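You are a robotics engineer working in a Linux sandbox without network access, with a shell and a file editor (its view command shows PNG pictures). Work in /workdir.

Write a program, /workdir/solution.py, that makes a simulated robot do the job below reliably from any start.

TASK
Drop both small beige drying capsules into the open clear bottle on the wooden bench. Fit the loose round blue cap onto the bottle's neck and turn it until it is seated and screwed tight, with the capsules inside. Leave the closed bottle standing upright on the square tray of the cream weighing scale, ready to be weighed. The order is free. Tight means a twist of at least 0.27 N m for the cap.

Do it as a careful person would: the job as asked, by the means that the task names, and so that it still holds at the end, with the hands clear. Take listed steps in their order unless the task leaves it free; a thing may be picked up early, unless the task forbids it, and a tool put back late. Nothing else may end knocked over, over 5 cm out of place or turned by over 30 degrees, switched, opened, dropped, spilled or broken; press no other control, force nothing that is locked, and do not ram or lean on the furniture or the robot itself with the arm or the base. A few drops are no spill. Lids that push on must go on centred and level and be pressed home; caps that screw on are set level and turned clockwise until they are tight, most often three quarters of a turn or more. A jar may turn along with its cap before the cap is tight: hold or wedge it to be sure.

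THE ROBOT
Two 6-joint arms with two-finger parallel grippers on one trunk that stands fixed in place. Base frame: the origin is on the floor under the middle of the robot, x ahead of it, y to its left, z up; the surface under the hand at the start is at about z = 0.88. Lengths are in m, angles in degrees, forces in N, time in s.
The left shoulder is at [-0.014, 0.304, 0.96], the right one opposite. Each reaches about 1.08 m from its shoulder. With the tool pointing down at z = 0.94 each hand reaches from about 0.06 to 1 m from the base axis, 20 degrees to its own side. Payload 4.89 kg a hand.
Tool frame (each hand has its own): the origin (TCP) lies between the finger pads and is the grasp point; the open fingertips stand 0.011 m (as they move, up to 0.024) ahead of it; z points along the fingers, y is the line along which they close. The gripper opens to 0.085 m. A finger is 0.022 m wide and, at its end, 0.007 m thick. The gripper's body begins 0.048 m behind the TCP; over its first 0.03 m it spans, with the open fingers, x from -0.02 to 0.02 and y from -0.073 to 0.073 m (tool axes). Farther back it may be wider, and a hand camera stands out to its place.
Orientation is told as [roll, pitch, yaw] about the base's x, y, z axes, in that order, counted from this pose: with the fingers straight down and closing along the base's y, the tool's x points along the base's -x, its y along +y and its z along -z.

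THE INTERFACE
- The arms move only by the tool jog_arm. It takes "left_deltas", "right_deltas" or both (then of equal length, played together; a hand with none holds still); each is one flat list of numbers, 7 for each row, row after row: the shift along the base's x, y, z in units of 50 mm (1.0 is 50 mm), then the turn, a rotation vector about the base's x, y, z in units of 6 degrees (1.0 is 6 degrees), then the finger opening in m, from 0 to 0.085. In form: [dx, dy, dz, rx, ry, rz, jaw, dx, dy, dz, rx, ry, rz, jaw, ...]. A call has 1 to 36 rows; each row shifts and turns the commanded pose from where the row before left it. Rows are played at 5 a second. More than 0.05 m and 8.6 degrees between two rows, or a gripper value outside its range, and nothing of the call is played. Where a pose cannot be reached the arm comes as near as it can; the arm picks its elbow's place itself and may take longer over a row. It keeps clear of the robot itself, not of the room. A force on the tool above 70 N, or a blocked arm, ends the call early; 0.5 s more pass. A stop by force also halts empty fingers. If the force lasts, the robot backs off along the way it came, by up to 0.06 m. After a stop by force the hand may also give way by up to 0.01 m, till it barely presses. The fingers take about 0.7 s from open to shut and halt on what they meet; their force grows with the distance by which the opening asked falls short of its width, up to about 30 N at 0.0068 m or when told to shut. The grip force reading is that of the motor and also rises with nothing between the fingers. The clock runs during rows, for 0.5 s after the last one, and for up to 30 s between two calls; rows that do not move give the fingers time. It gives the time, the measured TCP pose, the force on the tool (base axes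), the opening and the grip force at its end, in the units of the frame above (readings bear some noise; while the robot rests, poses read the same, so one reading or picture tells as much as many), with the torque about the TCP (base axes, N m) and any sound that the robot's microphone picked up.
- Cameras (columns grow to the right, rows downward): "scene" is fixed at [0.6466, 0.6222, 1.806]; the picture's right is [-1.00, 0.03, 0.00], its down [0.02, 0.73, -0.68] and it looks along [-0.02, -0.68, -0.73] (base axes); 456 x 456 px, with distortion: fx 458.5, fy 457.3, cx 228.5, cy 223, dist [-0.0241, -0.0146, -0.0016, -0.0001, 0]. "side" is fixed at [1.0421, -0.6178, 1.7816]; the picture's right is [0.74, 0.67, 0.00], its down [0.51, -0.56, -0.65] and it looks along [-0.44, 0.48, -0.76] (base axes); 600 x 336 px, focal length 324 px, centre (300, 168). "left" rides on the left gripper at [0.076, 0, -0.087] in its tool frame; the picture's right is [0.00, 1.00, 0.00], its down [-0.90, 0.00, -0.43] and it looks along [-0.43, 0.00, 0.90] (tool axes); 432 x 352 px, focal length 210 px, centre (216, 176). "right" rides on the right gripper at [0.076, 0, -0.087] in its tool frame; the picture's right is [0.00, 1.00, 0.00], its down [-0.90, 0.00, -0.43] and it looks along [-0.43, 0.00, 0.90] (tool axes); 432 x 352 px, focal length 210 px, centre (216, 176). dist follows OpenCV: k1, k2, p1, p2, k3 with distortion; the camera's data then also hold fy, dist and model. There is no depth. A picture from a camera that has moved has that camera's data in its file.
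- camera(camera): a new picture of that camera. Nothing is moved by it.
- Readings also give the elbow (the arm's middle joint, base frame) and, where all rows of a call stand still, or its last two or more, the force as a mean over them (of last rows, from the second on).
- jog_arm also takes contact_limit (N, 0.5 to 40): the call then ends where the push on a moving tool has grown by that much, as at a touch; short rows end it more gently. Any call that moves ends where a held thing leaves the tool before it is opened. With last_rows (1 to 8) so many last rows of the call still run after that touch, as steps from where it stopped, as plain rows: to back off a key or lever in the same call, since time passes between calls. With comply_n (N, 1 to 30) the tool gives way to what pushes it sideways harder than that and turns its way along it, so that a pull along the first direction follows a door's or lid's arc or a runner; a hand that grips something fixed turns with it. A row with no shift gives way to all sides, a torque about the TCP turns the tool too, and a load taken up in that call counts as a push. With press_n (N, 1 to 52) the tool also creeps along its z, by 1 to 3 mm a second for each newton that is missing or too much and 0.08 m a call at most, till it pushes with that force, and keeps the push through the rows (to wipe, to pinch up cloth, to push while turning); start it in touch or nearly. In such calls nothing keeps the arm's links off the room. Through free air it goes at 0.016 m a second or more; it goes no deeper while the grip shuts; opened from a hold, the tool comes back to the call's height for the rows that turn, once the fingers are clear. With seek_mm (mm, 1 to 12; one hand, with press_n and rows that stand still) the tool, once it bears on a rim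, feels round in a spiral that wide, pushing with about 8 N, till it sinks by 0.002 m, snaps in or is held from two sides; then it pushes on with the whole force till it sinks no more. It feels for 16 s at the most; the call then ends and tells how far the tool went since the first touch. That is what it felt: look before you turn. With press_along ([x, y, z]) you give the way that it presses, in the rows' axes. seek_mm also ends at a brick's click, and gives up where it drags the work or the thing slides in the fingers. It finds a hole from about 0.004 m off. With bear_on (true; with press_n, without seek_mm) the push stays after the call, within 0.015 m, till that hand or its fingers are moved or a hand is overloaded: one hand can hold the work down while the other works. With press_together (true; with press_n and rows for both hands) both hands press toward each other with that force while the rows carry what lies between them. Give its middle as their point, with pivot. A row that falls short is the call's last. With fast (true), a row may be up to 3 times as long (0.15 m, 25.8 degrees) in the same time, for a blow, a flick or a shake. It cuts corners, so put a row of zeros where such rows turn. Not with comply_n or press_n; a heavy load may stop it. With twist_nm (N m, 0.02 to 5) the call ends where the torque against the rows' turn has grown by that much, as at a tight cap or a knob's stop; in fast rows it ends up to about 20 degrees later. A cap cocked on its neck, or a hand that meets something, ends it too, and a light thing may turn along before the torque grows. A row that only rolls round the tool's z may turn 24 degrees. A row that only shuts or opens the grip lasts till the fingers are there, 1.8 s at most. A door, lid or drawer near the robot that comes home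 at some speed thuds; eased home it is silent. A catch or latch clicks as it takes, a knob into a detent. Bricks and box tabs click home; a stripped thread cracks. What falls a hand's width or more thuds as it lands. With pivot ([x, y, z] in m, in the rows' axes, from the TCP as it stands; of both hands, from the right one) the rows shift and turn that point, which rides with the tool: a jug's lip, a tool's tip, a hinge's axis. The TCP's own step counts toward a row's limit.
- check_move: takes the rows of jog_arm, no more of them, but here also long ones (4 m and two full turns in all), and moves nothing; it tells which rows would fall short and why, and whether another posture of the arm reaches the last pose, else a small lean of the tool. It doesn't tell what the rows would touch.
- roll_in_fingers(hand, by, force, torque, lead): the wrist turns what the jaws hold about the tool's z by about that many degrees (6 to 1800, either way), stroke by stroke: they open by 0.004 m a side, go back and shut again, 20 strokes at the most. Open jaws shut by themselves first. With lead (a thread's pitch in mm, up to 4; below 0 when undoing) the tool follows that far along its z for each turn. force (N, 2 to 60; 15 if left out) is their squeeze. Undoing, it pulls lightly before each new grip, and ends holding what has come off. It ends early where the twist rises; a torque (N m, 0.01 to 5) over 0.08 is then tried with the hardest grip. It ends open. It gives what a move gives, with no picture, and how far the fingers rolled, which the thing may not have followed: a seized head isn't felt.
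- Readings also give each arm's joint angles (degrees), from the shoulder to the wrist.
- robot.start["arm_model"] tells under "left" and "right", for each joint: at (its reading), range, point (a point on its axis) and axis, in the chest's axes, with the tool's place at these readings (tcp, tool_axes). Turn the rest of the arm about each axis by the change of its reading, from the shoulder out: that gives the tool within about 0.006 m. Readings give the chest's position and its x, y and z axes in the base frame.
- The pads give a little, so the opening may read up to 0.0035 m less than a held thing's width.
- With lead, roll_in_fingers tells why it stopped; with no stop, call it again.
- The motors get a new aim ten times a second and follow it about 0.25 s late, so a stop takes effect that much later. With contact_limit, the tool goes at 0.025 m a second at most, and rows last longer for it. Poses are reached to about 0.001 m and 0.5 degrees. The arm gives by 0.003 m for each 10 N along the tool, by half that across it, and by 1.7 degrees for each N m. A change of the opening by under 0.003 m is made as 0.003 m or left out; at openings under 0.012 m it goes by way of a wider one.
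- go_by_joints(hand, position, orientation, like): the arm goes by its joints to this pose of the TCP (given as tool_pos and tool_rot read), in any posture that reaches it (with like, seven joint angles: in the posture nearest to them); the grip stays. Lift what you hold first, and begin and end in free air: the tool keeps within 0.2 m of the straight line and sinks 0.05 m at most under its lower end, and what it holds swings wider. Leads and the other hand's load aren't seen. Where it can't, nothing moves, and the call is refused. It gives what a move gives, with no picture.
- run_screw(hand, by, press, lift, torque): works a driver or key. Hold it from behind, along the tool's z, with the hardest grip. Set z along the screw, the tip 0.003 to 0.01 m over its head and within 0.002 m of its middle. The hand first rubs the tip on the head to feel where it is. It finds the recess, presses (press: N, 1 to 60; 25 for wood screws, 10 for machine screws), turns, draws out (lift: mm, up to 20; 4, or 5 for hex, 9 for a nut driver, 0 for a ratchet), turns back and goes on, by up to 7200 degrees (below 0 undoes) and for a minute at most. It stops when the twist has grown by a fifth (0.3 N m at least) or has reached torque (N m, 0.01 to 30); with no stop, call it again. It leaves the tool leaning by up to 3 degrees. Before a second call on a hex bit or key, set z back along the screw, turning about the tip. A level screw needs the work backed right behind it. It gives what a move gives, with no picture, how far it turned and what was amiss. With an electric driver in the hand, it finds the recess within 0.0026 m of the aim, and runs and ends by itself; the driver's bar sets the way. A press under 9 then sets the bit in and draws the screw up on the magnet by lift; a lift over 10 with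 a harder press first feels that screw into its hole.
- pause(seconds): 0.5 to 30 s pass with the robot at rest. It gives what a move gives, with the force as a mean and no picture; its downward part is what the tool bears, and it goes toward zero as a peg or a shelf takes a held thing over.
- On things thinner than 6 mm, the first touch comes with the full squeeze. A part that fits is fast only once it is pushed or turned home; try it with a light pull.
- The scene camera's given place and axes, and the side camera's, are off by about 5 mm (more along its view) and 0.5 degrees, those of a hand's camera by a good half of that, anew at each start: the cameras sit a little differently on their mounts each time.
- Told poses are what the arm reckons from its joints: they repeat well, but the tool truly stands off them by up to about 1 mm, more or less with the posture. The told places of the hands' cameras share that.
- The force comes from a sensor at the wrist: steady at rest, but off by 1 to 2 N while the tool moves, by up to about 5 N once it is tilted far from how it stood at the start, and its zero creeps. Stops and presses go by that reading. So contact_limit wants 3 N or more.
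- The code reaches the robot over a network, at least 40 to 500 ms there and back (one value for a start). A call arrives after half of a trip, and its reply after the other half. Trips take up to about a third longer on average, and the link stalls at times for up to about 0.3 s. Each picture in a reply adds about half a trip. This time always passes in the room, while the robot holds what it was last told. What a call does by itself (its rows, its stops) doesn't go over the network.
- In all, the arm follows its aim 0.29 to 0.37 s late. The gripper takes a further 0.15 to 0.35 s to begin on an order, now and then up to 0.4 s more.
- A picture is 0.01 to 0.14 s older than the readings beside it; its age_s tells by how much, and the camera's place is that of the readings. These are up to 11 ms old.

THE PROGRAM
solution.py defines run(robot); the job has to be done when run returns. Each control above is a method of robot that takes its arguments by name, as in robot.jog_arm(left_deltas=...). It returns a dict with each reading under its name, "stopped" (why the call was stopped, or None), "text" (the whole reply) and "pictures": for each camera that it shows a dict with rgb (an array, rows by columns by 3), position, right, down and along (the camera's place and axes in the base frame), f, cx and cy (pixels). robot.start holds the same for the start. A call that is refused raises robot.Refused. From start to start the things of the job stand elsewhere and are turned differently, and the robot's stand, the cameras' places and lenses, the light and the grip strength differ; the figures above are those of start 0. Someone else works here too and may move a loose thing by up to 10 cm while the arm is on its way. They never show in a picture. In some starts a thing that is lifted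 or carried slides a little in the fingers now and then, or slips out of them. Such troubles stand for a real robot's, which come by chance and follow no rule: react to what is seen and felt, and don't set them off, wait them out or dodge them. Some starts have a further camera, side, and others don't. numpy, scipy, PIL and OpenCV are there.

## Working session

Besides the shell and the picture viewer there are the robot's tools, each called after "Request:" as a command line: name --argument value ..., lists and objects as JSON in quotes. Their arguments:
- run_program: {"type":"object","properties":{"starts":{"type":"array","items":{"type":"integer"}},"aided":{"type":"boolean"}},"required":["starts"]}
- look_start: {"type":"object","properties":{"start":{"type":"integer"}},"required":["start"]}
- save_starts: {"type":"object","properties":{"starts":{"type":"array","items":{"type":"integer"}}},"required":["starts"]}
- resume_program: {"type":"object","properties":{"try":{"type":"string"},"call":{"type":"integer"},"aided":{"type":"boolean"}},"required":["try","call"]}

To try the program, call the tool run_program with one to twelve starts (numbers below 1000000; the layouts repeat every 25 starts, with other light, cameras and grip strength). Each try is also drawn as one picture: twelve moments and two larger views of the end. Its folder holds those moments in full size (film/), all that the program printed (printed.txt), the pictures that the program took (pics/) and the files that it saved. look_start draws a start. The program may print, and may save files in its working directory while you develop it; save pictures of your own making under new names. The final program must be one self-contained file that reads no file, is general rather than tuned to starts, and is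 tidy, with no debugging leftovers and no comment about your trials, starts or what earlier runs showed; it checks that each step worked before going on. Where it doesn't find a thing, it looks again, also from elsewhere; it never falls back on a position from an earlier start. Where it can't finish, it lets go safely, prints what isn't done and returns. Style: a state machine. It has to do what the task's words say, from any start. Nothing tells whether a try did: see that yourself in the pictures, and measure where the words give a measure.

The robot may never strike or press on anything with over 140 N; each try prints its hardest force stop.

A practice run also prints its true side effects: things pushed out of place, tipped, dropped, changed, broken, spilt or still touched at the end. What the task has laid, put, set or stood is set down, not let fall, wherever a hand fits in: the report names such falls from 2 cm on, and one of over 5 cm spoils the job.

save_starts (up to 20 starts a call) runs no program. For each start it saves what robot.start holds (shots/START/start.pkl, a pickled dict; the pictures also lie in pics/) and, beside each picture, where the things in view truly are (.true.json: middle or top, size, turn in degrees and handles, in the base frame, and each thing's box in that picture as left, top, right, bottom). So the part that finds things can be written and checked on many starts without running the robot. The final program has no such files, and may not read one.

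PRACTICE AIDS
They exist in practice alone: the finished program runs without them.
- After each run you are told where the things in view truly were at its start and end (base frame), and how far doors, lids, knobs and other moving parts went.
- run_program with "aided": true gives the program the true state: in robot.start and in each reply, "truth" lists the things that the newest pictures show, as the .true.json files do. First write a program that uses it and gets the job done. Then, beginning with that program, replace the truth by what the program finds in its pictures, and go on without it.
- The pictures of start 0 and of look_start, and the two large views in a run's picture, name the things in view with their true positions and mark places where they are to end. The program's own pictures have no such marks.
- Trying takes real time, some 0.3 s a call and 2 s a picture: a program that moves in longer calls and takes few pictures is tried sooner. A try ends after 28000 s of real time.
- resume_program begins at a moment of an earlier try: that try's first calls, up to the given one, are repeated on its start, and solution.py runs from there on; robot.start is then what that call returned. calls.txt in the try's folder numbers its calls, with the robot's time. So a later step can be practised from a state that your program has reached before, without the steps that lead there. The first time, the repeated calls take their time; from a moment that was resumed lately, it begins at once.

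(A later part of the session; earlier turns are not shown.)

Request:
run_program --starts '[1012,1013,1014,1015,1016,1017,1018]'

```text
start 1012: the program ran to its end; ended at 281 s after 128 calls; force stops 0; side effects: none; picture: runs/020_start1012/film.png
truly, at the start (base frame, m): desiccant capsule middle [0.462, -0.204, 0.895], turned 42.0 degrees; sample bottle middle [0.659, 0.054, 0.948], turned -2.0 degrees; desiccant capsule middle [0.383, 0.035, 0.895], turned -66.0 degrees; counting scale dish top [0.92, -0.17, 0.975], turned -90.0 degrees; cap middle [0.541, 0.19, 0.893], turned -90.0 degrees
truly, at the end (base frame, m): desiccant capsule middle [0.897, -0.161, 0.994], turned -33.0 degrees; sample bottle middle [0.911, -0.169, 1.042], turned -21.0 degrees; desiccant capsule middle [0.918, -0.169, 0.994], turned -126.0 degrees; counting scale dish top [0.92, -0.17, 0.974], turned -90.0 degrees; cap middle [0.911, -0.169, 1.103], turned -62.0 degrees; counting scale zero button middle [0.755, -0.195, 0.93], slid to -0.0 (shut 0.0, open 0.004); counting scale piece dial middle [0.748, -0.258, 0.922], turned to 0.0 degrees (shut 0.0, open 180.0); counting scale pan middle [0.92, -0.17, 0.978], slid to 0.0011 (shut -0.003, open 0.014); counting scale switch middle [0.82, -0.312, 0.922], turned to -0.0 degrees (shut 0.0, open 90.0); hex bolt middle [0.653, -0.174, 0.887], turned -83.0 degrees; large nut middle [0.632, -0.096, 0.888], turned -97.0 degrees; hex bolt middle [0.619, -0.306, 0.887], turned -96.0 degrees; large nut middle [0.679, -0.05, 0.888], turned -86.0 degrees; large nut middle [0.633, -0.05, 0.888], turned -96.0 degrees; hex bolt middle [0.568, -0.307, 0.887], turned -91.0 degrees; hex bolt middle [0.53, -0.174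, 0.887], turned -89.0 degrees
truly, parts that move: thickness gauge switch turns from 0 (shut) to 90 (open) degrees: 0 at the start, 0 to 0 on the way, 0 at the end; thickness gauge lever turns from 0 (shut) to 70 (open) degrees: -0 at the start, -0 to -0 on the way, -0 at the end; hand tapper crank turns from 0 (shut) to 2345 (open) degrees: 0 at the start, 0 to 0 on the way, 0 at the end; thickness gauge plunger slides from 0 (shut) to 58 (open) mm: -0 at the start, -0 to -0 on the way, -0 at the end; hand tapper carriage slides from 0 (shut) to 100 (open) mm: 0 at the start, 0 to 0 on the way, 0 at the end; hand tapper spindle slides from 0 (shut) to 11 (open) mm: 0 at the start, 0 to 0 on the way, 0 at the end; dowel collar steel dowel slides from 0 (shut) to 13 (open) mm: 0 at the start, 0 to 0 on the way, 0 at the end; bush housing bronze bush slides from 0 (shut) to 17 (open) mm: 0 at the start, 0 to 0 on the way, 0 at the end
The cap went round by 412 degrees and took 0.50 N m.
Done: the closed bottle stands on the tray with both capsules in it.

start 1013: the program ran to its end; ended at 277 s after 136 calls; force stops 0; side effects: none; picture: runs/020_start1013/film.png
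truly, at the start (base frame, m): desiccant capsule middle [0.639, -0.059, 0.895], turned 83.0 degrees; sample bottle middle [0.431, 0.145, 0.948], turned -157.0 degrees; desiccant capsule middle [0.531, -0.106, 0.895], turned -54.0 degrees; counting scale dish top [0.97, -0.12, 0.975], turned -90.0 degrees; hex bolt middle [0.58, -0.124, 0.887], turned -89.0 degrees; large nut middle [0.592, -0.047, 0.888], turned -96.0 degrees; hex bolt middle [0.618, -0.257, 0.887], turned -91.0 degrees; large nut middle [0.682, -0.046, 0.888], turned -97.0 degrees; hex bolt middle [0.703, -0.124, 0.887], turned -83.0 degrees; hex bolt middle [0.669, -0.257, 0.887], turned -96.0 degrees; large nut middle [0.683, 0.0, 0.888], turned -96.0 degrees; cap middle [0.475, 0.24, 0.893], turned -90.0 degrees; large nut middle [0.729, -0.001, 0.888], turned -86.0 degrees; counting scale zero button middle [0.805, -0.145, 0.93], slid to -0.0 (shut 0.0, open 0.004)
truly, at the end (base frame, m): desiccant capsule middle [0.958, -0.106, 0.994], turned 57.0 degrees; sample bottle middle [0.958, -0.122, 1.042], turned 172.0 degrees; desiccant capsule middle [0.95, -0.135, 0.988], turned -104.0 degrees; cap middle [0.958, -0.122, 1.103], turned -30.0 degrees; counting scale zero button middle [0.805, -0.145, 0.93], slid to -0.0 (shut 0.0, open 0.004); counting scale piece dial middle [0.798, -0.208, 0.922], turned to 0.0 degrees (shut 0.0, open 180.0); counting scale pan middle [0.97, -0.12, 0.978], slid to 0.0011 (shut -0.003, open 0.014); counting scale switch middle [0.87, -0.262, 0.922], turned to -0.0 degrees (shut 0.0, open 90.0); hex bolt middle [0.703, -0.124, 0.887], turned -83.0 degrees; hex bolt middle [0.669, -0.257, 0.887], turned -96.0 degrees; large nut middle [0.682, -0.046, 0.888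], turned -97.0 degrees; large nut middle [0.729, -0.001, 0.888], turned -86.0 degrees; large nut middle [0.683, 0.0, 0.888], turned -96.0 degrees; hex bolt middle [0.618, -0.257, 0.887], turned -91.0 degrees; hex bolt middle [0.58, -0.124, 0.887], turned -89.0 degrees; battery pack middle [0.68, -0.38, 0.909], turned -90.0 degrees
truly, parts that move: counting scale zero button slides from 0 (shut) to 4 (open) mm: -0 at the start, -0 to -0 on the way, -0 at the end; thickness gauge switch turns from 0 (shut) to 90 (open) degrees: 0 at the start, 0 to 0 on the way, 0 at the end; thickness gauge lever turns from 0 (shut) to 70 (open) degrees: -0 at the start, -0 to -0 on the way, -0 at the end; thickness gauge plunger slides from 0 (shut) to 58 (open) mm: -0 at the start, -0 to -0 on the way, -0 at the end; hand tapper crank turns from 0 (shut) to 2345 (open) degrees: 0 at the start, 0 to 0 on the way, 0 at the end; counting scale piece dial turns from 0 (shut) to 180 (open) degrees: 0 at the start, 0 to 0 on the way, 0 at the end; counting scale switch turns from 0 (shut) to 90 (open) degrees: -0 at the start, -0 to -0 on the way, -0 at the end; counting scale pan slides from -3 (shut) to 14 (open) mm: 0 at the start, 0 to 1.4 on the way, 1.1 at the end
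The cap went round by 411 degrees and took 0.50 N m.
Done: the closed bottle stands on the tray with both capsules in it.

start 1014: the program ran to its end; ended at 302 s after 131 calls; force stops 0; side effects: none; picture: runs/020_start1014/film.png
truly, at the start (base frame, m): desiccant capsule middle [0.492, -0.052, 0.895], turned 70.0 degrees; sample bottle middle [0.534, 0.088, 0.948], turned 98.0 degrees; desiccant capsule middle [0.328, 0.238, 0.895], turned 155.0 degrees; counting scale dish top [0.97, -0.12, 0.975], turned -90.0 degrees; hex bolt middle [0.58, -0.124, 0.887], turned -89.0 degrees; large nut middle [0.592, -0.047, 0.888], turned -96.0 degrees; hex bolt middle [0.618, -0.257, 0.887], turned -91.0 degrees; large nut middle [0.682, -0.046, 0.888], turned -97.0 degrees; hex bolt middle [0.703, -0.124, 0.887], turned -83.0 degrees; large nut middle [0.683, 0.0, 0.888], turned -96.0 degrees; hex bolt middle [0.669, -0.257, 0.887], turned -96.0 degrees; large nut middle [0.729, -0.001, 0.888], turned -86.0 degrees; counting scale zero button middle [0.805, -0.145, 0.93], slid to -0.0 (shut 0.0, open 0.004); cap middle [0.47, 0.24, 0.893], turned -90.0 degrees
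truly, at the end (base frame, m): desiccant capsule middle [0.961, -0.102, 0.988], turned -75.0 degrees; sample bottle middle [0.966, -0.117, 1.042], turned 77.0 degrees; desiccant capsule middle [0.971, -0.129, 0.988], turned -148.0 degrees; counting scale dish top [0.97, -0.12, 0.974], turned -90.0 degrees; cap middle [0.966, -0.117, 1.103], turned -62.0 degrees; counting scale piece dial middle [0.798, -0.208, 0.922], turned to 0.0 degrees (shut 0.0, open 180.0); counting scale pan middle [0.97, -0.12, 0.978], slid to 0.0011 (shut -0.003, open 0.014); counting scale switch middle [0.87, -0.262, 0.922], turned to -0.0 degrees (shut 0.0, open 90.0); hex bolt middle [0.703, -0.124, 0.887], turned -83.0 degrees; large nut middle [0.682, -0.046, 0.888], turned -97.0 degrees; hex bolt middle [0.669, -0.257, 0.887], turned -96.0 degrees; large nut middle [0.729, -0.001, 0.888], turned -86.0 degrees; large nut middle [0.683, 0.0, 0.888], turned -96.0 degrees; hex bolt middle [0.618, -0.257, 0.887], turned -91.0 degrees; hex bolt middle [0.58, -0.124, 0.887], turned -89.0 degrees; thickness gauge lever middle [0.978, 0.122, 1.152], turned to -0.0 degrees (shut 0.0, open 70.0)
truly, parts that move: counting scale zero button slides from 0 (shut) to 4 (open) mm: -0 at the start, -0 to -0 on the way, -0 at the end; thickness gauge switch turns from 0 (shut) to 90 (open) degrees: 0 at the start, 0 to 0 on the way, 0 at the end; thickness gauge lever turns from 0 (shut) to 70 (open) degrees: -0 at the start, -0 to -0 on the way, -0 at the end; thickness gauge plunger slides from 0 (shut) to 58 (open) mm: -0 at the start, -0 to -0 on the way, -0 at the end; hand tapper crank turns from 0 (shut) to 2345 (open) degrees: 0 at the start, 0 to 0 on the way, 0 at the end; dowel collar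 steel dowel slides from 0 (shut) to 13 (open) mm: 0 at the start, 0 to 0 on the way, 0 at the end; counting scale piece dial turns from 0 (shut) to 180 (open) degrees: 0 at the start, 0 to 0 on the way, 0 at the end; counting scale switch turns from 0 (shut) to 90 (open) degrees: -0 at the start, -0 to -0 on the way, -0 at the end
The cap went round by 410 degrees and took 0.52 N m.
Done: the closed bottle stands on the tray with both capsules in it.

start 1015: the program ran to its end; ended at 370 s after 166 calls; force stops 0; side effects: none; picture: runs/020_start1015/film.png
truly, at the start (base frame, m): desiccant capsule middle [0.442, -0.338, 0.895], turned 34.0 degrees; sample bottle middle [0.61, 0.037, 0.948], turned 143.0 degrees; desiccant capsule middle [0.477, -0.019, 0.895], turned 47.0 degrees; counting scale dish top [0.92, -0.22, 0.975], turned -90.0 degrees; hex bolt middle [0.53, -0.224, 0.887], turned -89.0 degrees; cap middle [0.434, 0.14, 0.893], turned -90.0 degrees; large nut middle [0.542, -0.147, 0.888], turned -96.0 degrees; hex bolt middle [0.568, -0.357, 0.887], turned -91.0 degrees; hex bolt middle [0.619, -0.357, 0.887], turned -96.0 degrees; large nut middle [0.632, -0.146, 0.888], turned -97.0 degrees; sanding block middle [0.524, 0.26, 0.895], turned -10.0 degrees; hex bolt middle [0.653, -0.224, 0.887], turned -83.0 degrees
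truly, at the end (base frame, m): desiccant capsule middle [0.904, -0.201, 0.994], turned 47.0 degrees; sample bottle middle [0.911, -0.219, 1.042], turned 114.0 degrees; desiccant capsule middle [0.913, -0.229, 0.988], turned 127.0 degrees; counting scale dish top [0.92, -0.22, 0.974], turned -90.0 degrees; cap middle [0.911, -0.219, 1.103], turned -50.0 degrees; counting scale zero button middle [0.755, -0.245, 0.93], slid to -0.0 (shut 0.0, open 0.004); counting scale piece dial middle [0.748, -0.308, 0.922], turned to 0.0 degrees (shut 0.0, open 180.0); counting scale pan middle [0.92, -0.22, 0.978], slid to 0.0011 (shut -0.003, open 0.014); counting scale switch middle [0.82, -0.362, 0.922], turned to -0.0 degrees (shut 0.0, open 90.0); hex bolt middle [0.653, -0.224, 0.887], turned -83.0 degrees; large nut middle [0.632, -0.146, 0.888], turned -97.0 degrees; large nut middle [0.679, -0.101, 0.888], turned -86.0 degrees; hex bolt middle [0.619, -0.357, 0.887], turned -96.0 degrees; large nut middle [0.633, -0.1, 0.888], turned -96.0 degrees; hex bolt middle [0.568, -0.357, 0.887], turned -91.0 degrees; hex bolt middle [0.53, -0.224, 0.887], turned -89.0 degrees
truly, parts that move: thickness gauge switch turns from 0 (shut) to 90 (open) degrees: 0 at the start, 0 to 0 on the way, 0 at the end; hand tapper crank turns from 0 (shut) to 2345 (open) degrees: 0 at the start, 0 to 0 on the way, 0 at the end; thickness gauge lever turns from 0 (shut) to 70 (open) degrees: -0 at the start, -0 to -0 on the way, -0 at the end; thickness gauge plunger slides from 0 (shut) to 58 (open) mm: -0 at the start, -0 to -0 on the way, -0 at the end; hand tapper spindle slides from 0 (shut) to 11 (open) mm: 0 at the start, 0 to 0 on the way, 0 at the end; hand tapper carriage slides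 from 0 (shut) to 100 (open) mm: 0 at the start, 0 to 0 on the way, 0 at the end; hand tapper oiler button slides from 0 (shut) to 4 (open) mm: -0 at the start, -0 to -0 on the way, -0 at the end; counting scale zero button slides from 0 (shut) to 4 (open) mm: -0 at the start, -0 to -0 on the way, -0 at the end
Could not set the cap on the neck: the cap slipped out of the fingers.
The cap went round by 411 degrees and took 0.46 N m.
Done: the closed bottle stands on the tray with both capsules in it.

start 1016: the program ran to its end; ended at 290 s after 140 calls; force stops 0; side effects: none; picture: runs/020_start1016/film.png
truly, at the start (base frame, m): desiccant capsule middle [0.398, -0.289, 0.895], turned -109.0 degrees; sample bottle middle [0.398, -0.049, 0.948], turned 107.0 degrees; desiccant capsule middle [0.438, -0.304, 0.895], turned 32.0 degrees; counting scale dish top [0.92, -0.22, 0.975], turned -90.0 degrees; cap middle [0.48, 0.074, 0.893], turned -90.0 degrees; sanding block middle [0.57, 0.194, 0.895], turned -10.0 degrees; large nut middle [0.542, -0.147, 0.888], turned -96.0 degrees; ground spacer middle [0.65, 0.084, 0.886], turned -78.0 degrees; large nut middle [0.633, -0.1, 0.888], turned -96.0 degrees; hex bolt middle [0.53, -0.224, 0.887], turned -89.0 degrees; large nut middle [0.632, -0.146, 0.888], turned -97.0 degrees
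truly, at the end (base frame, m): desiccant capsule middle [0.921, -0.227, 0.994], turned -92.0 degrees; sample bottle middle [0.917, -0.217, 1.042], turned 83.0 degrees; desiccant capsule middle [0.92, -0.206, 0.988], turned 92.0 degrees; counting scale dish top [0.92, -0.22, 0.974], turned -90.0 degrees; cap middle [0.917, -0.217, 1.103], turned -47.0 degrees; counting scale zero button middle [0.755, -0.245, 0.93], slid to -0.0 (shut 0.0, open 0.004); counting scale piece dial middle [0.748, -0.308, 0.922], turned to 0.0 degrees (shut 0.0, open 180.0); counting scale pan middle [0.92, -0.22, 0.978], slid to 0.0011 (shut -0.003, open 0.014); counting scale switch middle [0.82, -0.362, 0.922], turned to -0.0 degrees (shut 0.0, open 90.0); hex bolt middle [0.653, -0.224, 0.887], turned -83.0 degrees; large nut middle [0.632, -0.146, 0.888], turned -97.0 degrees; large nut middle [0.679, -0.101, 0.888], turned -86.0 degrees; hex bolt middle [0.619, -0.357, 0.887], turned -96.0 degrees; large nut middle [0.633, -0.1, 0.888], turned -96.0 degrees; hex bolt middle [0.568, -0.357, 0.887], turned -91.0 degrees; thickness gauge lever middle [0.928, 0.022, 1.152], turned to -0.0 degrees (shut 0.0, open 70.0)
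truly, parts that move: thickness gauge switch turns from 0 (shut) to 90 (open) degrees: 0 at the start, 0 to 0 on the way, 0 at the end; hand tapper crank turns from 0 (shut) to 2345 (open) degrees: 0 at the start, 0 to 0 on the way, 0 at the end; thickness gauge lever turns from 0 (shut) to 70 (open) degrees: -0 at the start, -0 to -0 on the way, -0 at the end; thickness gauge plunger slides from 0 (shut) to 58 (open) mm: -0 at the start, -0 to -0 on the way, -0 at the end; hand tapper spindle slides from 0 (shut) to 11 (open) mm: 0 at the start, 0 to 0 on the way, 0 at the end; hand tapper oiler button slides from 0 (shut) to 4 (open) mm: -0 at the start, -0 to -0 on the way, -0 at the end; hand tapper carriage slides from 0 (shut) to 100 (open) mm: 0 at the start, 0 to 0 on the way, 0 at the end; dowel collar steel dowel slides from 0 (shut) to 13 (open) mm: 0 at the start, 0 to 0 on the way, 0 at the end
The cap went round by 411 degrees and took 0.49 N m.
Done: the closed bottle stands on the tray with both capsules in it.

start 1017: the program ran to its end; ended at 284 s after 128 calls; force stops 0; side effects: none; picture: runs/020_start1017/film.png
truly, at the start (base frame, m): desiccant capsule middle [0.416, -0.259, 0.895], turned -99.0 degrees; sample bottle middle [0.615, 0.037, 0.948], turned -138.0 degrees; desiccant capsule middle [0.376, -0.205, 0.895], turned 51.0 degrees; counting scale dish top [0.97, -0.17, 0.975], turned -90.0 degrees; hex bolt middle [0.58, -0.174, 0.887], turned -89.0 degrees; cap middle [0.53, 0.103, 0.893], turned -90.0 degrees; large nut middle [0.592, -0.097, 0.888], turned -96.0 degrees; hex bolt middle [0.618, -0.307, 0.887], turned -91.0 degrees
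truly, at the end (base frame, m): desiccant capsule middle [0.951, -0.161, 0.988], turned 147.0 degrees; sample bottle middle [0.962, -0.169, 1.042], turned -158.0 degrees; desiccant capsule middle [0.965, -0.178, 0.988], turned 131.0 degrees; counting scale dish top [0.97, -0.17, 0.974], turned -90.0 degrees; cap middle [0.962, -0.169, 1.103], turned -53.0 degrees; counting scale zero button middle [0.805, -0.195, 0.93], slid to -0.0 (shut 0.0, open 0.004); counting scale piece dial middle [0.798, -0.258, 0.922], turned to 0.0 degrees (shut 0.0, open 180.0); counting scale pan middle [0.97, -0.17, 0.978], slid to 0.0011 (shut -0.003, open 0.014); counting scale switch middle [0.87, -0.312, 0.922], turned to -0.0 degrees (shut 0.0, open 90.0); hex bolt middle [0.703, -0.174, 0.887], turned -83.0 degrees; large nut middle [0.682, -0.096, 0.888], turned -97.0 degrees; large nut middle [0.729, -0.051, 0.888], turned -86.0 degrees; hex bolt middle [0.669, -0.307, 0.887], turned -96.0 degrees; large nut middle [0.683, -0.05, 0.888], turned -96.0 degrees; hex bolt middle [0.618, -0.307, 0.887], turned -91.0 degrees; hex bolt middle [0.58, -0.174, 0.887], turned -89.0 degrees
truly, parts that move: thickness gauge switch turns from 0 (shut) to 90 (open) degrees: 0 at the start, 0 to 0 on the way, 0 at the end; thickness gauge lever turns from 0 (shut) to 70 (open) degrees: -0 at the start, -0 to -0 on the way, -0 at the end; thickness gauge plunger slides from 0 (shut) to 58 (open) mm: -0 at the start, -0 to -0 on the way, -0 at the end; hand tapper crank turns from 0 (shut) to 2345 (open) degrees: 0 at the start, 0 to 0 on the way, 0 at the end; hand tapper spindle slides from 0 (shut) to 11 (open) mm: 0 at the start, 0 to 0 on the way, 0 at the end; dowel collar steel dowel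 slides from 0 (shut) to 13 (open) mm: 0 at the start, 0 to 0 on the way, 0 at the end; counting scale zero button slides from 0 (shut) to 4 (open) mm: -0 at the start, -0 to -0 on the way, -0 at the end; counting scale piece dial turns from 0 (shut) to 180 (open) degrees: 0 at the start, 0 to 0 on the way, 0 at the end
The cap went round by 411 degrees and took 0.50 N m.
Done: the closed bottle stands on the tray with both capsules in it.

start 1018: the program ran to its end; ended at 304 s after 136 calls; force stops 0; side effects: none; picture: runs/020_start1018/film.png
truly, at the start (base frame, m): desiccant capsule middle [0.303, -0.351, 0.895], turned 6.0 degrees; sample bottle middle [0.349, 0.155, 0.948], turned 72.0 degrees; desiccant capsule middle [0.604, 0.107, 0.895], turned -135.0 degrees; counting scale dish top [0.92, -0.17, 0.975], turned -90.0 degrees; hex bolt middle [0.53, -0.174, 0.887], turned -89.0 degrees; large nut middle [0.542, -0.097, 0.888], turned -96.0 degrees; large nut middle [0.632, -0.096, 0.888], turned -97.0 degrees; hex bolt middle [0.568, -0.307, 0.887], turned -91.0 degrees; hex bolt middle [0.653, -0.174, 0.887], turned -83.0 degrees; large nut middle [0.633, -0.05, 0.888], turned -96.0 degrees; hex bolt middle [0.619, -0.307, 0.887], turned -96.0 degrees; large nut middle [0.679, -0.051, 0.888], turned -86.0 degrees; cap middle [0.48, 0.147, 0.893], turned -90.0 degrees; counting scale zero button middle [0.755, -0.195, 0.93], slid to -0.0 (shut 0.0, open 0.004)
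truly, at the end (base frame, m): desiccant capsule middle [0.906, -0.158, 0.994], turned -32.0 degrees; sample bottle middle [0.913, -0.169, 1.042], turned 32.0 degrees; desiccant capsule middle [0.922, -0.18, 0.994], turned -77.0 degrees; counting scale dish top [0.92, -0.17, 0.974], turned -90.0 degrees; cap middle [0.913, -0.169, 1.103], turned -62.0 degrees; counting scale zero button middle [0.755, -0.195, 0.93], slid to -0.0 (shut 0.0, open 0.004); counting scale piece dial middle [0.748, -0.258, 0.922], turned to 0.0 degrees (shut 0.0, open 180.0); counting scale pan middle [0.92, -0.17, 0.978], slid to 0.0011 (shut -0.003, open 0.014); counting scale switch middle [0.82, -0.312, 0.922], turned to -0.0 degrees (shut 0.0, open 90.0); hex bolt middle [0.653, -0.174, 0.887], turned -83.0 degrees; large nut middle [0.632, -0.096, 0.888], turned -97.0 degrees; hex bolt middle [0.619, -0.307, 0.887], turned -96.0 degrees; large nut middle [0.679, -0.051, 0.888], turned -86.0 degrees; large nut middle [0.633, -0.05, 0.888], turned -96.0 degrees; hex bolt middle [0.568, -0.307, 0.887], turned -91.0 degrees; hex bolt middle [0.53, -0.174, 0.887], turned -89.0 degrees
truly, parts that move: counting scale zero button slides from 0 (shut) to 4 (open) mm: -0 at the start, -0 to -0 on the way, -0 at the end; thickness gauge switch turns from 0 (shut) to 90 (open) degrees: 0 at the start, 0 to 0 on the way, 0 at the end; thickness gauge lever turns from 0 (shut) to 70 (open) degrees: -0 at the start, -0 to -0 on the way, -0 at the end; thickness gauge plunger slides from 0 (shut) to 58 (open) mm: -0 at the start, -0 to -0 on the way, -0 at the end; hand tapper crank turns from 0 (shut) to 2345 (open) degrees: 0 at the start, 0 to 0 on the way, 0 at the end; hand tapper carriage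 slides from 0 (shut) to 100 (open) mm: 0 at the start, 0 to 0 on the way, 0 at the end; hand tapper spindle slides from 0 (shut) to 11 (open) mm: 0 at the start, 0 to 0 on the way, 0 at the end; dowel collar steel dowel slides from 0 (shut) to 13 (open) mm: 0 at the start, 0 to 0 on the way, 0 at the end
The cap went round by 411 degrees and took 0.47 N m.
Done: the closed bottle stands on the tray with both capsules in it.
```

Request:
run_program --starts '[1019,1020,1021,1022,1023,1024]'

```text
start 1019: the program ran to its end; ended at 604 s after 279 calls; force stops 0; side effects: sample bottle tipped; sample bottle was dropped, not set down; picture: runs/021_start1019/film.png
truly, at the start (base frame, m): desiccant capsule middle [0.446, 0.055, 0.895], turned -76.0 degrees; sample bottle middle [0.293, 0.035, 0.948], turned 155.0 degrees; desiccant capsule middle [0.389, -0.271, 0.895], turned 16.0 degrees; counting scale dish top [0.92, -0.12, 0.975], turned -90.0 degrees; cap middle [0.48, 0.141, 0.893], turned -90.0 degrees
truly, at the end (base frame, m): desiccant capsule middle [0.503, 0.395, 0.012], turned -112.0 degrees; sample bottle middle [0.496, 0.396, 0.034], turned -113.0 degrees; desiccant capsule middle [0.537, 0.378, 0.013], turned -119.0 degrees; counting scale dish top [0.92, -0.12, 0.975], turned -90.0 degrees; square nut blank middle [0.55, 0.48, 0.885], turned -90.0 degrees; dowel collar steel dowel middle [0.6, 0.63, 0.917], slid to 0.0 (shut 0.0, open 0.013); battery pack middle [0.65, -0.49, 0.909], turned -90.0 degrees; square nut blank middle [0.61, 0.53, 0.885], turned -90.0 degrees; dowel collar middle [0.6, 0.63, 0.896], turned -90.0 degrees; hand file middle [0.532, -0.83, 0.891], turned -87.0 degrees; dry bearing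 middle [0.63, -0.67, 0.889], turned -90.0 degrees; battery pack middle [0.63, -0.38, 0.909], turned -90.0 degrees; brass pad middle [0.35, -0.85, 0.89], turned -90.0 degrees; sanding block middle [0.57, 0.261, 0.895], turned -10.0 degrees
truly, parts that move: thickness gauge switch turns from 0 (shut) to 90 (open) degrees: 0 at the start, 0 to 0 on the way, 0 at the end; thickness gauge lever turns from 0 (shut) to 70 (open) degrees: -0 at the start, -0 to -0 on the way, -0 at the end; thickness gauge plunger slides from 0 (shut) to 58 (open) mm: -0 at the start, -0 to -0 on the way, -0 at the end; hand tapper crank turns from 0 (shut) to 2345 (open) degrees: 0 at the start, 0 to 0 on the way, 0 at the end; dowel collar steel dowel slides from 0 (shut) to 13 (open) mm: 0 at the start, 0 to 0 on the way, 0 at the end; counting scale piece dial turns from 0 (shut) to 180 (open) degrees: 0 at the start, 0 to 0 on the way, 0 at the end; counting scale zero button slides from 0 (shut) to 4 (open) mm: -0 at the start, -0 to -0 on the way, -0 at the end; counting scale switch turns from 0 (shut) to 90 (open) degrees: -0 at the start, -0 to -0 on the way, -0 at the end
The cap went round by 411 degrees and took 0.51 N m.
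Could not stand the bottle on the tray: the bottle slipped out of the fingers.
Could not look over the bench: no bottle is to be seen.
Could not look over the bench: no bottle is to be seen.
Could not look over the bench: no bottle is to be seen.
Could not look over the bench: no bottle is to be seen.
Could not look over the bench: no bottle is to be seen.
Could not look over the bench: no bottle is to be seen.
Not done: the bottle does not stand on the tray.

start 1020: the program ran to its end; ended at 332 s after 134 calls; force stops 0; side effects: none; picture: runs/021_start1020/film.png
truly, at the start (base frame, m): desiccant capsule middle [0.332, -0.32, 0.895], turned 173.0 degrees; sample bottle middle [0.556, 0.048, 0.948], turned 33.0 degrees; desiccant capsule middle [0.341, 0.072, 0.895], turned -32.0 degrees; counting scale dish top [0.97, -0.17, 0.975], turned -90.0 degrees; hex bolt middle [0.618, -0.307, 0.887], turned -91.0 degrees; hex bolt middle [0.58, -0.174, 0.887], turned -89.0 degrees; hex bolt middle [0.669, -0.307, 0.887], turned -96.0 degrees; large nut middle [0.592, -0.097, 0.888], turned -96.0 degrees; battery pack middle [0.68, -0.43, 0.909], turned -90.0 degrees; cap middle [0.424, 0.19, 0.893], turned -90.0 degrees; hex bolt middle [0.703, -0.174, 0.887], turned -83.0 degrees
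truly, at the end (base frame, m): desiccant capsule middle [0.977, -0.167, 0.994], turned -138.0 degrees; sample bottle middle [0.967, -0.171, 1.042], turned 13.0 degrees; desiccant capsule middle [0.954, -0.18, 0.988], turned 33.0 degrees; counting scale dish top [0.97, -0.17, 0.974], turned -90.0 degrees; cap middle [0.967, -0.171, 1.103], turned -52.0 degrees; counting scale zero button middle [0.805, -0.195, 0.93], slid to -0.0 (shut 0.0, open 0.004); counting scale piece dial middle [0.798, -0.258, 0.922], turned to 0.0 degrees (shut 0.0, open 180.0); counting scale pan middle [0.97, -0.17, 0.978], slid to 0.0011 (shut -0.003, open 0.014); counting scale switch middle [0.87, -0.312, 0.922], turned to -0.0 degrees (shut 0.0, open 90.0); hex bolt middle [0.703, -0.174, 0.887], turned -83.0 degrees; large nut middle [0.682, -0.096, 0.888], turned -97.0 degrees; large nut middle [0.729, -0.051, 0.888], turned -86.0 degrees; hex bolt middle [0.669, -0.307, 0.887], turned -96.0 degrees; large nut middle [0.683, -0.05, 0.888], turned -96.0 degrees; hex bolt middle [0.618, -0.307, 0.887], turned -91.0 degrees; hex bolt middle [0.58, -0.174, 0.887], turned -89.0 degrees
truly, parts that move: thickness gauge lever turns from 0 (shut) to 70 (open) degrees: -0 at the start, -0 to -0 on the way, -0 at the end; thickness gauge switch turns from 0 (shut) to 90 (open) degrees: 0 at the start, 0 to 0 on the way, 0 at the end; thickness gauge plunger slides from 0 (shut) to 58 (open) mm: -0 at the start, -0 to -0 on the way, -0 at the end; hand tapper crank turns from 0 (shut) to 2345 (open) degrees: 0 at the start, 0 to 0 on the way, 0 at the end; hand tapper spindle slides from 0 (shut) to 11 (open) mm: 0 at the start, 0 to 0 on the way, 0 at the end; counting scale zero button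 slides from 0 (shut) to 4 (open) mm: -0 at the start, -0 to -0 on the way, -0 at the end; counting scale piece dial turns from 0 (shut) to 180 (open) degrees: 0 at the start, 0 to 0 on the way, 0 at the end; counting scale switch turns from 0 (shut) to 90 (open) degrees: -0 at the start, -0 to -0 on the way, -0 at the end
The cap went round by 411 degrees and took 0.46 N m.
Done: the closed bottle stands on the tray with both capsules in it.

start 1021: the program ran to its end; ended at 277 s after 127 calls; force stops 0; side effects: none; picture: runs/021_start1021/film.png
truly, at the start (base frame, m): desiccant capsule middle [0.293, -0.091, 0.895], turned -9.0 degrees; sample bottle middle [0.748, 0.054, 0.948], turned -168.0 degrees; desiccant capsule middle [0.517, 0.127, 0.895], turned -42.0 degrees; counting scale dish top [0.92, -0.22, 0.975], turned -90.0 degrees; large nut middle [0.542, -0.146, 0.888], turned -96.0 degrees; hex bolt middle [0.53, -0.224, 0.887], turned -89.0 degrees; cap middle [0.449, 0.14, 0.893], turned -90.0 degrees; large nut middle [0.632, -0.146, 0.888], turned -97.0 degrees; sanding block middle [0.539, 0.26, 0.895], turned -10.0 degrees; large nut middle [0.633, -0.1, 0.888], turned -96.0 degrees; hex bolt middle [0.653, -0.224, 0.887], turned -83.0 degrees; hex bolt middle [0.568, -0.357, 0.887], turned -91.0 degrees; large nut middle [0.679, -0.1, 0.888], turned -86.0 degrees; hex bolt middle [0.619, -0.356, 0.887], turned -96.0 degrees; square nut blank middle [0.55, 0.38, 0.885], turned -90.0 degrees; ground spacer middle [0.619, 0.15, 0.886], turned -78.0 degrees
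truly, at the end (base frame, m): desiccant capsule middle [0.906, -0.22, 0.994], turned -14.0 degrees; sample bottle middle [0.906, -0.221, 1.042], turned 174.0 degrees; desiccant capsule middle [0.908, -0.207, 1.017], turned -42.0 degrees; counting scale dish top [0.92, -0.22, 0.974], turned -90.0 degrees; cap middle [0.906, -0.221, 1.103], turned -46.0 degrees; counting scale zero button middle [0.755, -0.245, 0.93], slid to -0.0 (shut 0.0, open 0.004); counting scale piece dial middle [0.748, -0.308, 0.922], turned to 0.0 degrees (shut 0.0, open 180.0); counting scale pan middle [0.92, -0.22, 0.978], slid to 0.0011 (shut -0.003, open 0.014); counting scale switch middle [0.82, -0.362, 0.922], turned to -0.0 degrees (shut 0.0, open 90.0); hex bolt middle [0.653, -0.224, 0.887], turned -83.0 degrees; large nut middle [0.632, -0.146, 0.888], turned -97.0 degrees; large nut middle [0.679, -0.1, 0.888], turned -86.0 degrees; hex bolt middle [0.619, -0.356, 0.887], turned -96.0 degrees; large nut middle [0.633, -0.1, 0.888], turned -96.0 degrees; hex bolt middle [0.568, -0.357, 0.887], turned -91.0 degrees; hex bolt middle [0.53, -0.224, 0.887], turned -89.0 degrees
truly, parts that move: thickness gauge switch turns from 0 (shut) to 90 (open) degrees: 0 at the start, 0 to 0 on the way, 0 at the end; hand tapper crank turns from 0 (shut) to 2345 (open) degrees: 0 at the start, 0 to 0 on the way, 0 at the end; thickness gauge lever turns from 0 (shut) to 70 (open) degrees: -0 at the start, -0 to -0 on the way, -0 at the end; thickness gauge plunger slides from 0 (shut) to 58 (open) mm: -0 at the start, -0 to -0 on the way, -0 at the end; hand tapper spindle slides from 0 (shut) to 11 (open) mm: 0 at the start, 0 to 0 on the way, 0 at the end; hand tapper oiler button slides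 from 0 (shut) to 4 (open) mm: -0 at the start, -0 to -0 on the way, -0 at the end; hand tapper carriage slides from 0 (shut) to 100 (open) mm: 0 at the start, 0 to 0 on the way, 0 at the end; bush housing bronze bush slides from 0 (shut) to 17 (open) mm: 0 at the start, 0 to 0 on the way, 0 at the end
The cap went round by 412 degrees and took 0.48 N m.
Done: the closed bottle stands on the tray with both capsules in it.

start 1022: the program ran to its end; ended at 272 s after 128 calls; force stops 0; side effects: none; picture: runs/021_start1022/film.png
truly, at the start (base frame, m): desiccant capsule middle [0.564, 0.005, 0.895], turned 51.0 degrees; sample bottle middle [0.407, 0.14, 0.948], turned 93.0 degrees; desiccant capsule middle [0.513, 0.009, 0.895], turned 80.0 degrees; counting scale dish top [0.92, -0.17, 0.975], turned -90.0 degrees; sanding block middle [0.57, 0.231, 0.895], turned -10.0 degrees; cap middle [0.48, 0.111, 0.893], turned -90.0 degrees; square nut blank middle [0.55, 0.43, 0.885], turned -90.0 degrees; ground spacer middle [0.65, 0.121, 0.886], turned -78.0 degrees; square nut blank middle [0.61, 0.48, 0.885], turned -90.0 degrees; hand tapper crank middle [0.91, 0.346, 1.134], turned to 0.0 degrees (shut 0.0, open 2345.0); thickness gauge switch middle [0.873, 0.13, 1.058], turned to 0.0 degrees (shut 0.0, open 90.0); dowel collar steel dowel middle [0.6, 0.58, 0.917], slid to 0.0 (shut 0.0, open 0.013); hex bolt middle [0.53, -0.174, 0.887], turned -89.0 degrees
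truly, at the end (base frame, m): desiccant capsule middle [0.903, -0.16, 0.988], turned -9.0 degrees; sample bottle middle [0.907, -0.173, 1.042], turned 58.0 degrees; desiccant capsule middle [0.899, -0.188, 0.988], turned -111.0 degrees; counting scale dish top [0.92, -0.17, 0.974], turned -90.0 degrees; cap middle [0.907, -0.173, 1.103], turned 87.0 degrees; counting scale zero button middle [0.755, -0.195, 0.93], slid to -0.0 (shut 0.0, open 0.004); counting scale piece dial middle [0.748, -0.258, 0.922], turned to 0.0 degrees (shut 0.0, open 180.0); counting scale pan middle [0.92, -0.17, 0.978], slid to 0.0011 (shut -0.003, open 0.014); counting scale switch middle [0.82, -0.312, 0.922], turned to -0.0 degrees (shut 0.0, open 90.0); hex bolt middle [0.653, -0.174, 0.887], turned -83.0 degrees; large nut middle [0.632, -0.096, 0.888], turned -97.0 degrees; hex bolt middle [0.619, -0.307, 0.887], turned -96.0 degrees; large nut middle [0.679, -0.051, 0.888], turned -86.0 degrees; large nut middle [0.633, -0.05, 0.888], turned -96.0 degrees; hex bolt middle [0.568, -0.307, 0.887], turned -91.0 degrees; hex bolt middle [0.53, -0.174, 0.887], turned -89.0 degrees
truly, parts that move: hand tapper crank turns from 0 (shut) to 2345 (open) degrees: 0 at the start, 0 to 0 on the way, 0 at the end; thickness gauge switch turns from 0 (shut) to 90 (open) degrees: 0 at the start, 0 to 0 on the way, 0 at the end; dowel collar steel dowel slides from 0 (shut) to 13 (open) mm: 0 at the start, 0 to 0 on the way, 0 at the end; thickness gauge lever turns from 0 (shut) to 70 (open) degrees: -0 at the start, -0 to -0 on the way, -0 at the end; thickness gauge plunger slides from 0 (shut) to 58 (open) mm: -0 at the start, -0 to -0 on the way, -0 at the end; hand tapper spindle slides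 from 0 (shut) to 11 (open) mm: 0 at the start, 0 to 0 on the way, 0 at the end; bush housing bronze bush slides from 0 (shut) to 17 (open) mm: 0 at the start, 0 to 0 on the way, 0 at the end; counting scale zero button slides from 0 (shut) to 4 (open) mm: -0 at the start, -0 to -0 on the way, -0 at the end
The cap went round by 412 degrees and took 0.46 N m.
Done: the closed bottle stands on the tray with both capsules in it.

start 1023: the program ran to its end; ended at 309 s after 152 calls; force stops 0; side effects: none; picture: runs/021_start1023/film.png
truly, at the start (base frame, m): desiccant capsule middle [0.383, -0.367, 0.895], turned 24.0 degrees; sample bottle middle [0.356, -0.193, 0.948], turned -156.0 degrees; desiccant capsule middle [0.328, -0.033, 0.895], turned -103.0 degrees; counting scale dish top [0.87, -0.22, 0.975], turned -90.0 degrees; cap middle [0.346, 0.14, 0.893], turned -90.0 degrees; hex bolt middle [0.518, -0.357, 0.887], turned -91.0 degrees; battery pack middle [0.58, -0.48, 0.909], turned -90.0 degrees; hex bolt middle [0.569, -0.357, 0.887], turned -96.0 degrees; ground spacer middle [0.516, 0.15, 0.886], turned -78.0 degrees; large nut middle [0.492, -0.147, 0.888], turned -96.0 degrees; hex bolt middle [0.48, -0.224, 0.887], turned -89.0 degrees; counting scale piece dial middle [0.698, -0.308, 0.922], turned to 0.0 degrees (shut 0.0, open 180.0); sanding block middle [0.436, 0.26, 0.895], turned -10.0 degrees; large nut middle [0.583, -0.1, 0.888], turned -96.0 degrees; battery pack middle [0.6, -0.59, 0.909], turned -90.0 degrees; counting scale zero button middle [0.705, -0.245, 0.93], slid to -0.0 (shut 0.0, open 0.004)
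truly, at the end (base frame, m): desiccant capsule middle [0.878, -0.217, 0.988], turned 37.0 degrees; sample bottle middle [0.865, -0.217, 1.042], turned 179.0 degrees; desiccant capsule middle [0.861, -0.237, 0.994], turned 160.0 degrees; counting scale dish top [0.87, -0.22, 0.974], turned -90.0 degrees; cap middle [0.865, -0.217, 1.103], turned -50.0 degrees; counting scale zero button middle [0.705, -0.245, 0.93], slid to -0.0 (shut 0.0, open 0.004); counting scale piece dial middle [0.698, -0.308, 0.922], turned to 0.0 degrees (shut 0.0, open 180.0); counting scale pan middle [0.87, -0.22, 0.978], slid to 0.0011 (shut -0.003, open 0.014); counting scale switch middle [0.77, -0.362, 0.922], turned to -0.0 degrees (shut 0.0, open 90.0); hex bolt middle [0.603, -0.224, 0.887], turned -83.0 degrees; large nut middle [0.582, -0.146, 0.888], turned -97.0 degrees; large nut middle [0.629, -0.101, 0.888], turned -86.0 degrees; hex bolt middle [0.569, -0.357, 0.887], turned -96.0 degrees; large nut middle [0.583, -0.1, 0.888], turned -96.0 degrees; hex bolt middle [0.518, -0.357, 0.887], turned -91.0 degrees; thickness gauge lever middle [0.878, 0.022, 1.152], turned to -0.0 degrees (shut 0.0, open 70.0)
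truly, parts that move: counting scale piece dial turns from 0 (shut) to 180 (open) degrees: 0 at the start, 0 to 0 on the way, 0 at the end; counting scale zero button slides from 0 (shut) to 4 (open) mm: -0 at the start, -0 to -0 on the way, -0 at the end; thickness gauge switch turns from 0 (shut) to 90 (open) degrees: 0 at the start, 0 to 0 on the way, 0 at the end; hand tapper crank turns from 0 (shut) to 2345 (open) degrees: 0 at the start, 0 to 0 on the way, 0 at the end; thickness gauge lever turns from 0 (shut) to 70 (open) degrees: -0 at the start, -0 to -0 on the way, -0 at the end; thickness gauge plunger slides from 0 (shut) to 58 (open) mm: -0 at the start, -0 to -0 on the way, -0 at the end; hand tapper spindle slides from 0 (shut) to 11 (open) mm: 0 at the start, 0 to 0 on the way, 0 at the end; hand tapper carriage slides from 0 (shut) to 100 (open) mm: 0 at the start, 0 to 0 on the way, 0 at the end
The cap went round by 410 degrees and took 0.50 N m.
Done: the closed bottle stands on the tray with both capsules in it.

start 1024: the program ran to its end; ended at 270 s after 141 calls; force stops 0; side effects: none; picture: runs/021_start1024/film.png
truly, at the start (base frame, m): desiccant capsule middle [0.417, -0.289, 0.895], turned 8.0 degrees; sample bottle middle [0.414, -0.012, 0.948], turned 119.0 degrees; desiccant capsule middle [0.266, -0.029, 0.895], turned 95.0 degrees; counting scale dish top [0.92, -0.17, 0.975], turned -90.0 degrees; hex bolt middle [0.568, -0.307, 0.887], turned -91.0 degrees; hex bolt middle [0.619, -0.307, 0.887], turned -96.0 degrees; battery pack middle [0.63, -0.43, 0.909], turned -90.0 degrees; hex bolt middle [0.53, -0.174, 0.887], turned -89.0 degrees; counting scale piece dial middle [0.748, -0.258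, 0.922], turned to 0.0 degrees (shut 0.0, open 180.0); hex bolt middle [0.653, -0.174, 0.887], turned -83.0 degrees; counting scale zero button middle [0.755, -0.195, 0.93], slid to -0.0 (shut 0.0, open 0.004); large nut middle [0.542, -0.097, 0.888], turned -96.0 degrees; cap middle [0.48, 0.08, 0.893], turned -90.0 degrees; battery pack middle [0.65, -0.54, 0.909], turned -90.0 degrees; large nut middle [0.632, -0.096, 0.888], turned -97.0 degrees; counting scale switch middle [0.82, -0.312, 0.922], turned to -0.0 degrees (shut 0.0, open 90.0)
truly, at the end (base frame, m): desiccant capsule middle [0.915, -0.168, 0.994], turned 110.0 degrees; sample bottle middle [0.912, -0.171, 1.042], turned 110.0 degrees; desiccant capsule middle [0.897, -0.175, 0.994], turned 44.0 degrees; counting scale dish top [0.92, -0.17, 0.974], turned -90.0 degrees; cap middle [0.912, -0.171, 1.103], turned -40.0 degrees; counting scale zero button middle [0.755, -0.195, 0.93], slid to -0.0 (shut 0.0, open 0.004); counting scale piece dial middle [0.748, -0.258, 0.922], turned to 0.0 degrees (shut 0.0, open 180.0); counting scale pan middle [0.92, -0.17, 0.978], slid to 0.0011 (shut -0.003, open 0.014); counting scale switch middle [0.82, -0.312, 0.922], turned to -0.0 degrees (shut 0.0, open 90.0); hex bolt middle [0.653, -0.174, 0.887], turned -83.0 degrees; large nut middle [0.632, -0.096, 0.888], turned -97.0 degrees; hex bolt middle [0.619, -0.307, 0.887], turned -96.0 degrees; large nut middle [0.679, -0.051, 0.888], turned -86.0 degrees; large nut middle [0.633, -0.05, 0.888], turned -96.0 degrees; hex bolt middle [0.568, -0.307, 0.887], turned -91.0 degrees; hex bolt middle [0.53, -0.174, 0.887], turned -89.0 degrees
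truly, parts that move: counting scale piece dial turns from 0 (shut) to 180 (open) degrees: 0 at the start, 0 to 0 on the way, 0 at the end; counting scale zero button slides from 0 (shut) to 4 (open) mm: -0 at the start, -0 to -0 on the way, -0 at the end; counting scale switch turns from 0 (shut) to 90 (open) degrees: -0 at the start, -0 to -0 on the way, -0 at the end; thickness gauge switch turns from 0 (shut) to 90 (open) degrees: 0 at the start, 0 to 0 on the way, 0 at the end; thickness gauge lever turns from 0 (shut) to 70 (open) degrees: -0 at the start, -0 to -0 on the way, -0 at the end; hand tapper crank turns from 0 (shut) to 2345 (open) degrees: 0 at the start, 0 to 0 on the way, 0 at the end; thickness gauge plunger slides from 0 (shut) to 58 (open) mm: -0 at the start, -0 to -0 on the way, -0 at the end; hand tapper spindle slides from 0 (shut) to 11 (open) mm: 0 at the start, 0 to 0 on the way, 0 at the end
The cap went round by 411 degrees and took 0.47 N m.
Done: the closed bottle stands on the tray with both capsules in it.
```

```bash
cd /workdir && cmp solution.py runs/021_start1024/solution.py && cmp solution.py runs/018_start1000/solution.py && echo "same file in all 25 tries"; grep -n -i -E "truth|pickle|\bopen\(|debug|trial|practice|TODO" solution.py; awk 'length>120' solution.py | wc -l; grep -h "took" runs/018_*/printed.txt runs/020_*/printed.txt runs/021_*/printed.txt | awk '{print $(NF-2)}' | sort | sed -n '1p;$p'; grep -l "slipped" runs/018_*/printed.txt runs/02[01]_*/printed.txt; grep -n -B6 -m1 pause runs/021_start1019/calls.txt | tr '\n' ';'; python3 - <<'E'
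import cv2,numpy as np
a=cv2.imread('/workdir/runs/021_start1019/film.png')[:600]
b=cv2.imread('/workdir/runs/021_start1024/film.png')[600:]
cv2.imwrite('/workdir/view/end.png',np.vstack([a,b]))
E
```

```text
same file in all 25 tries
0
0.46
0.52
runs/018_start1004/printed.txt
runs/018_start1005/printed.txt
runs/020_start1015/printed.txt
runs/021_start1019/printed.txt
119-119 279.6 s jog_arm;120-120 280.8 s jog_arm;121-121 282.3 s jog_arm;122-122 284.1 s jog_arm;123-123 288.7 s jog_arm;124-124 291.9 s jog_arm;125:125 294.8 s pause;
```

View /workdir/view/end.png

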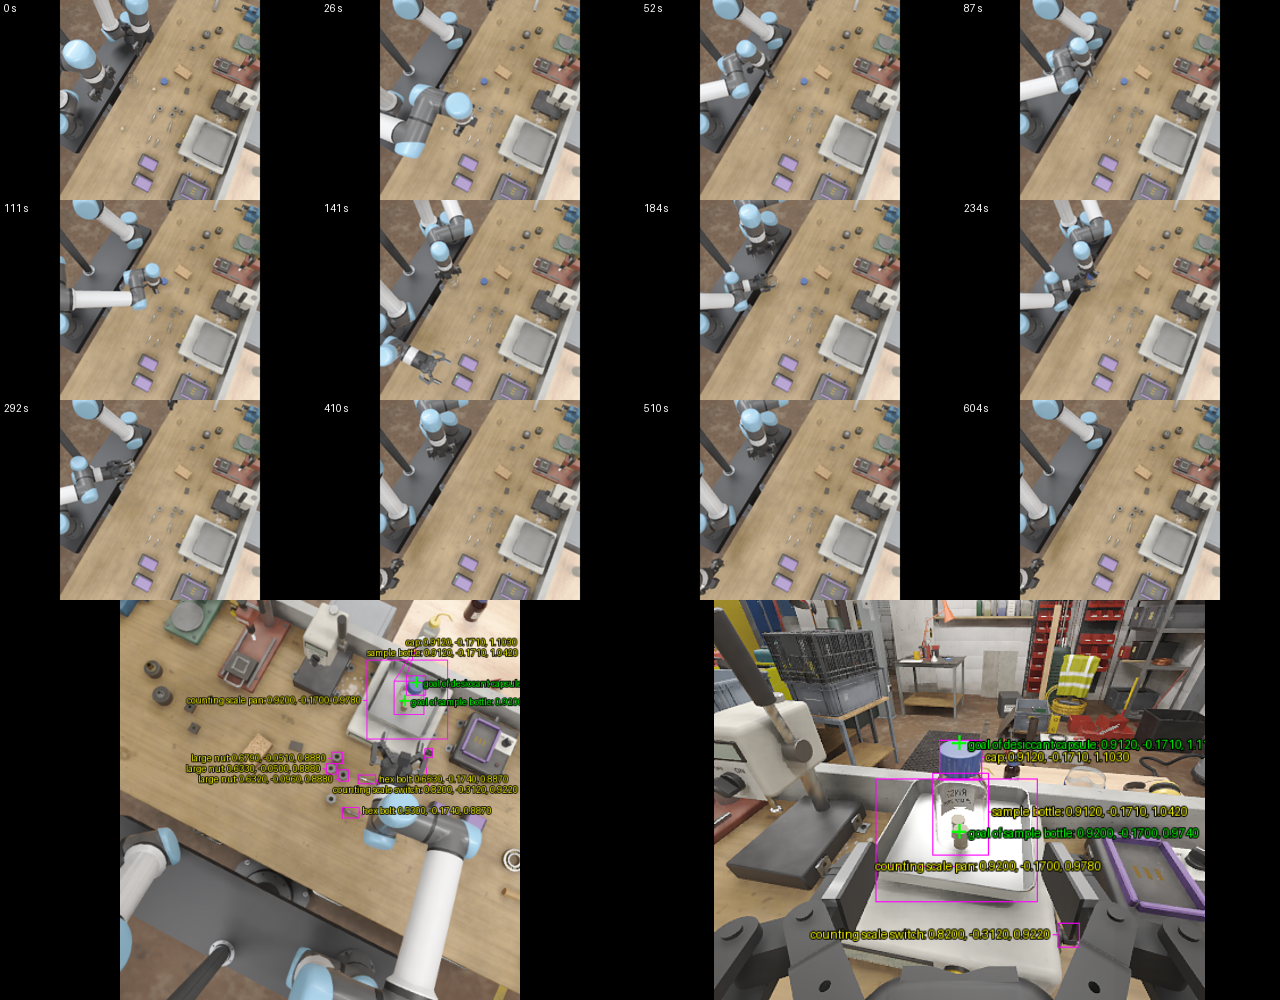

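```bash
cd /workdir && cmp solution.py exp/final_a.py && echo identical && python3 -c "import ast;ast.parse(open('solution.py').read());print('parses')" && wc -l solution.py
```

```text
identical
parses
1722 solution.py
```

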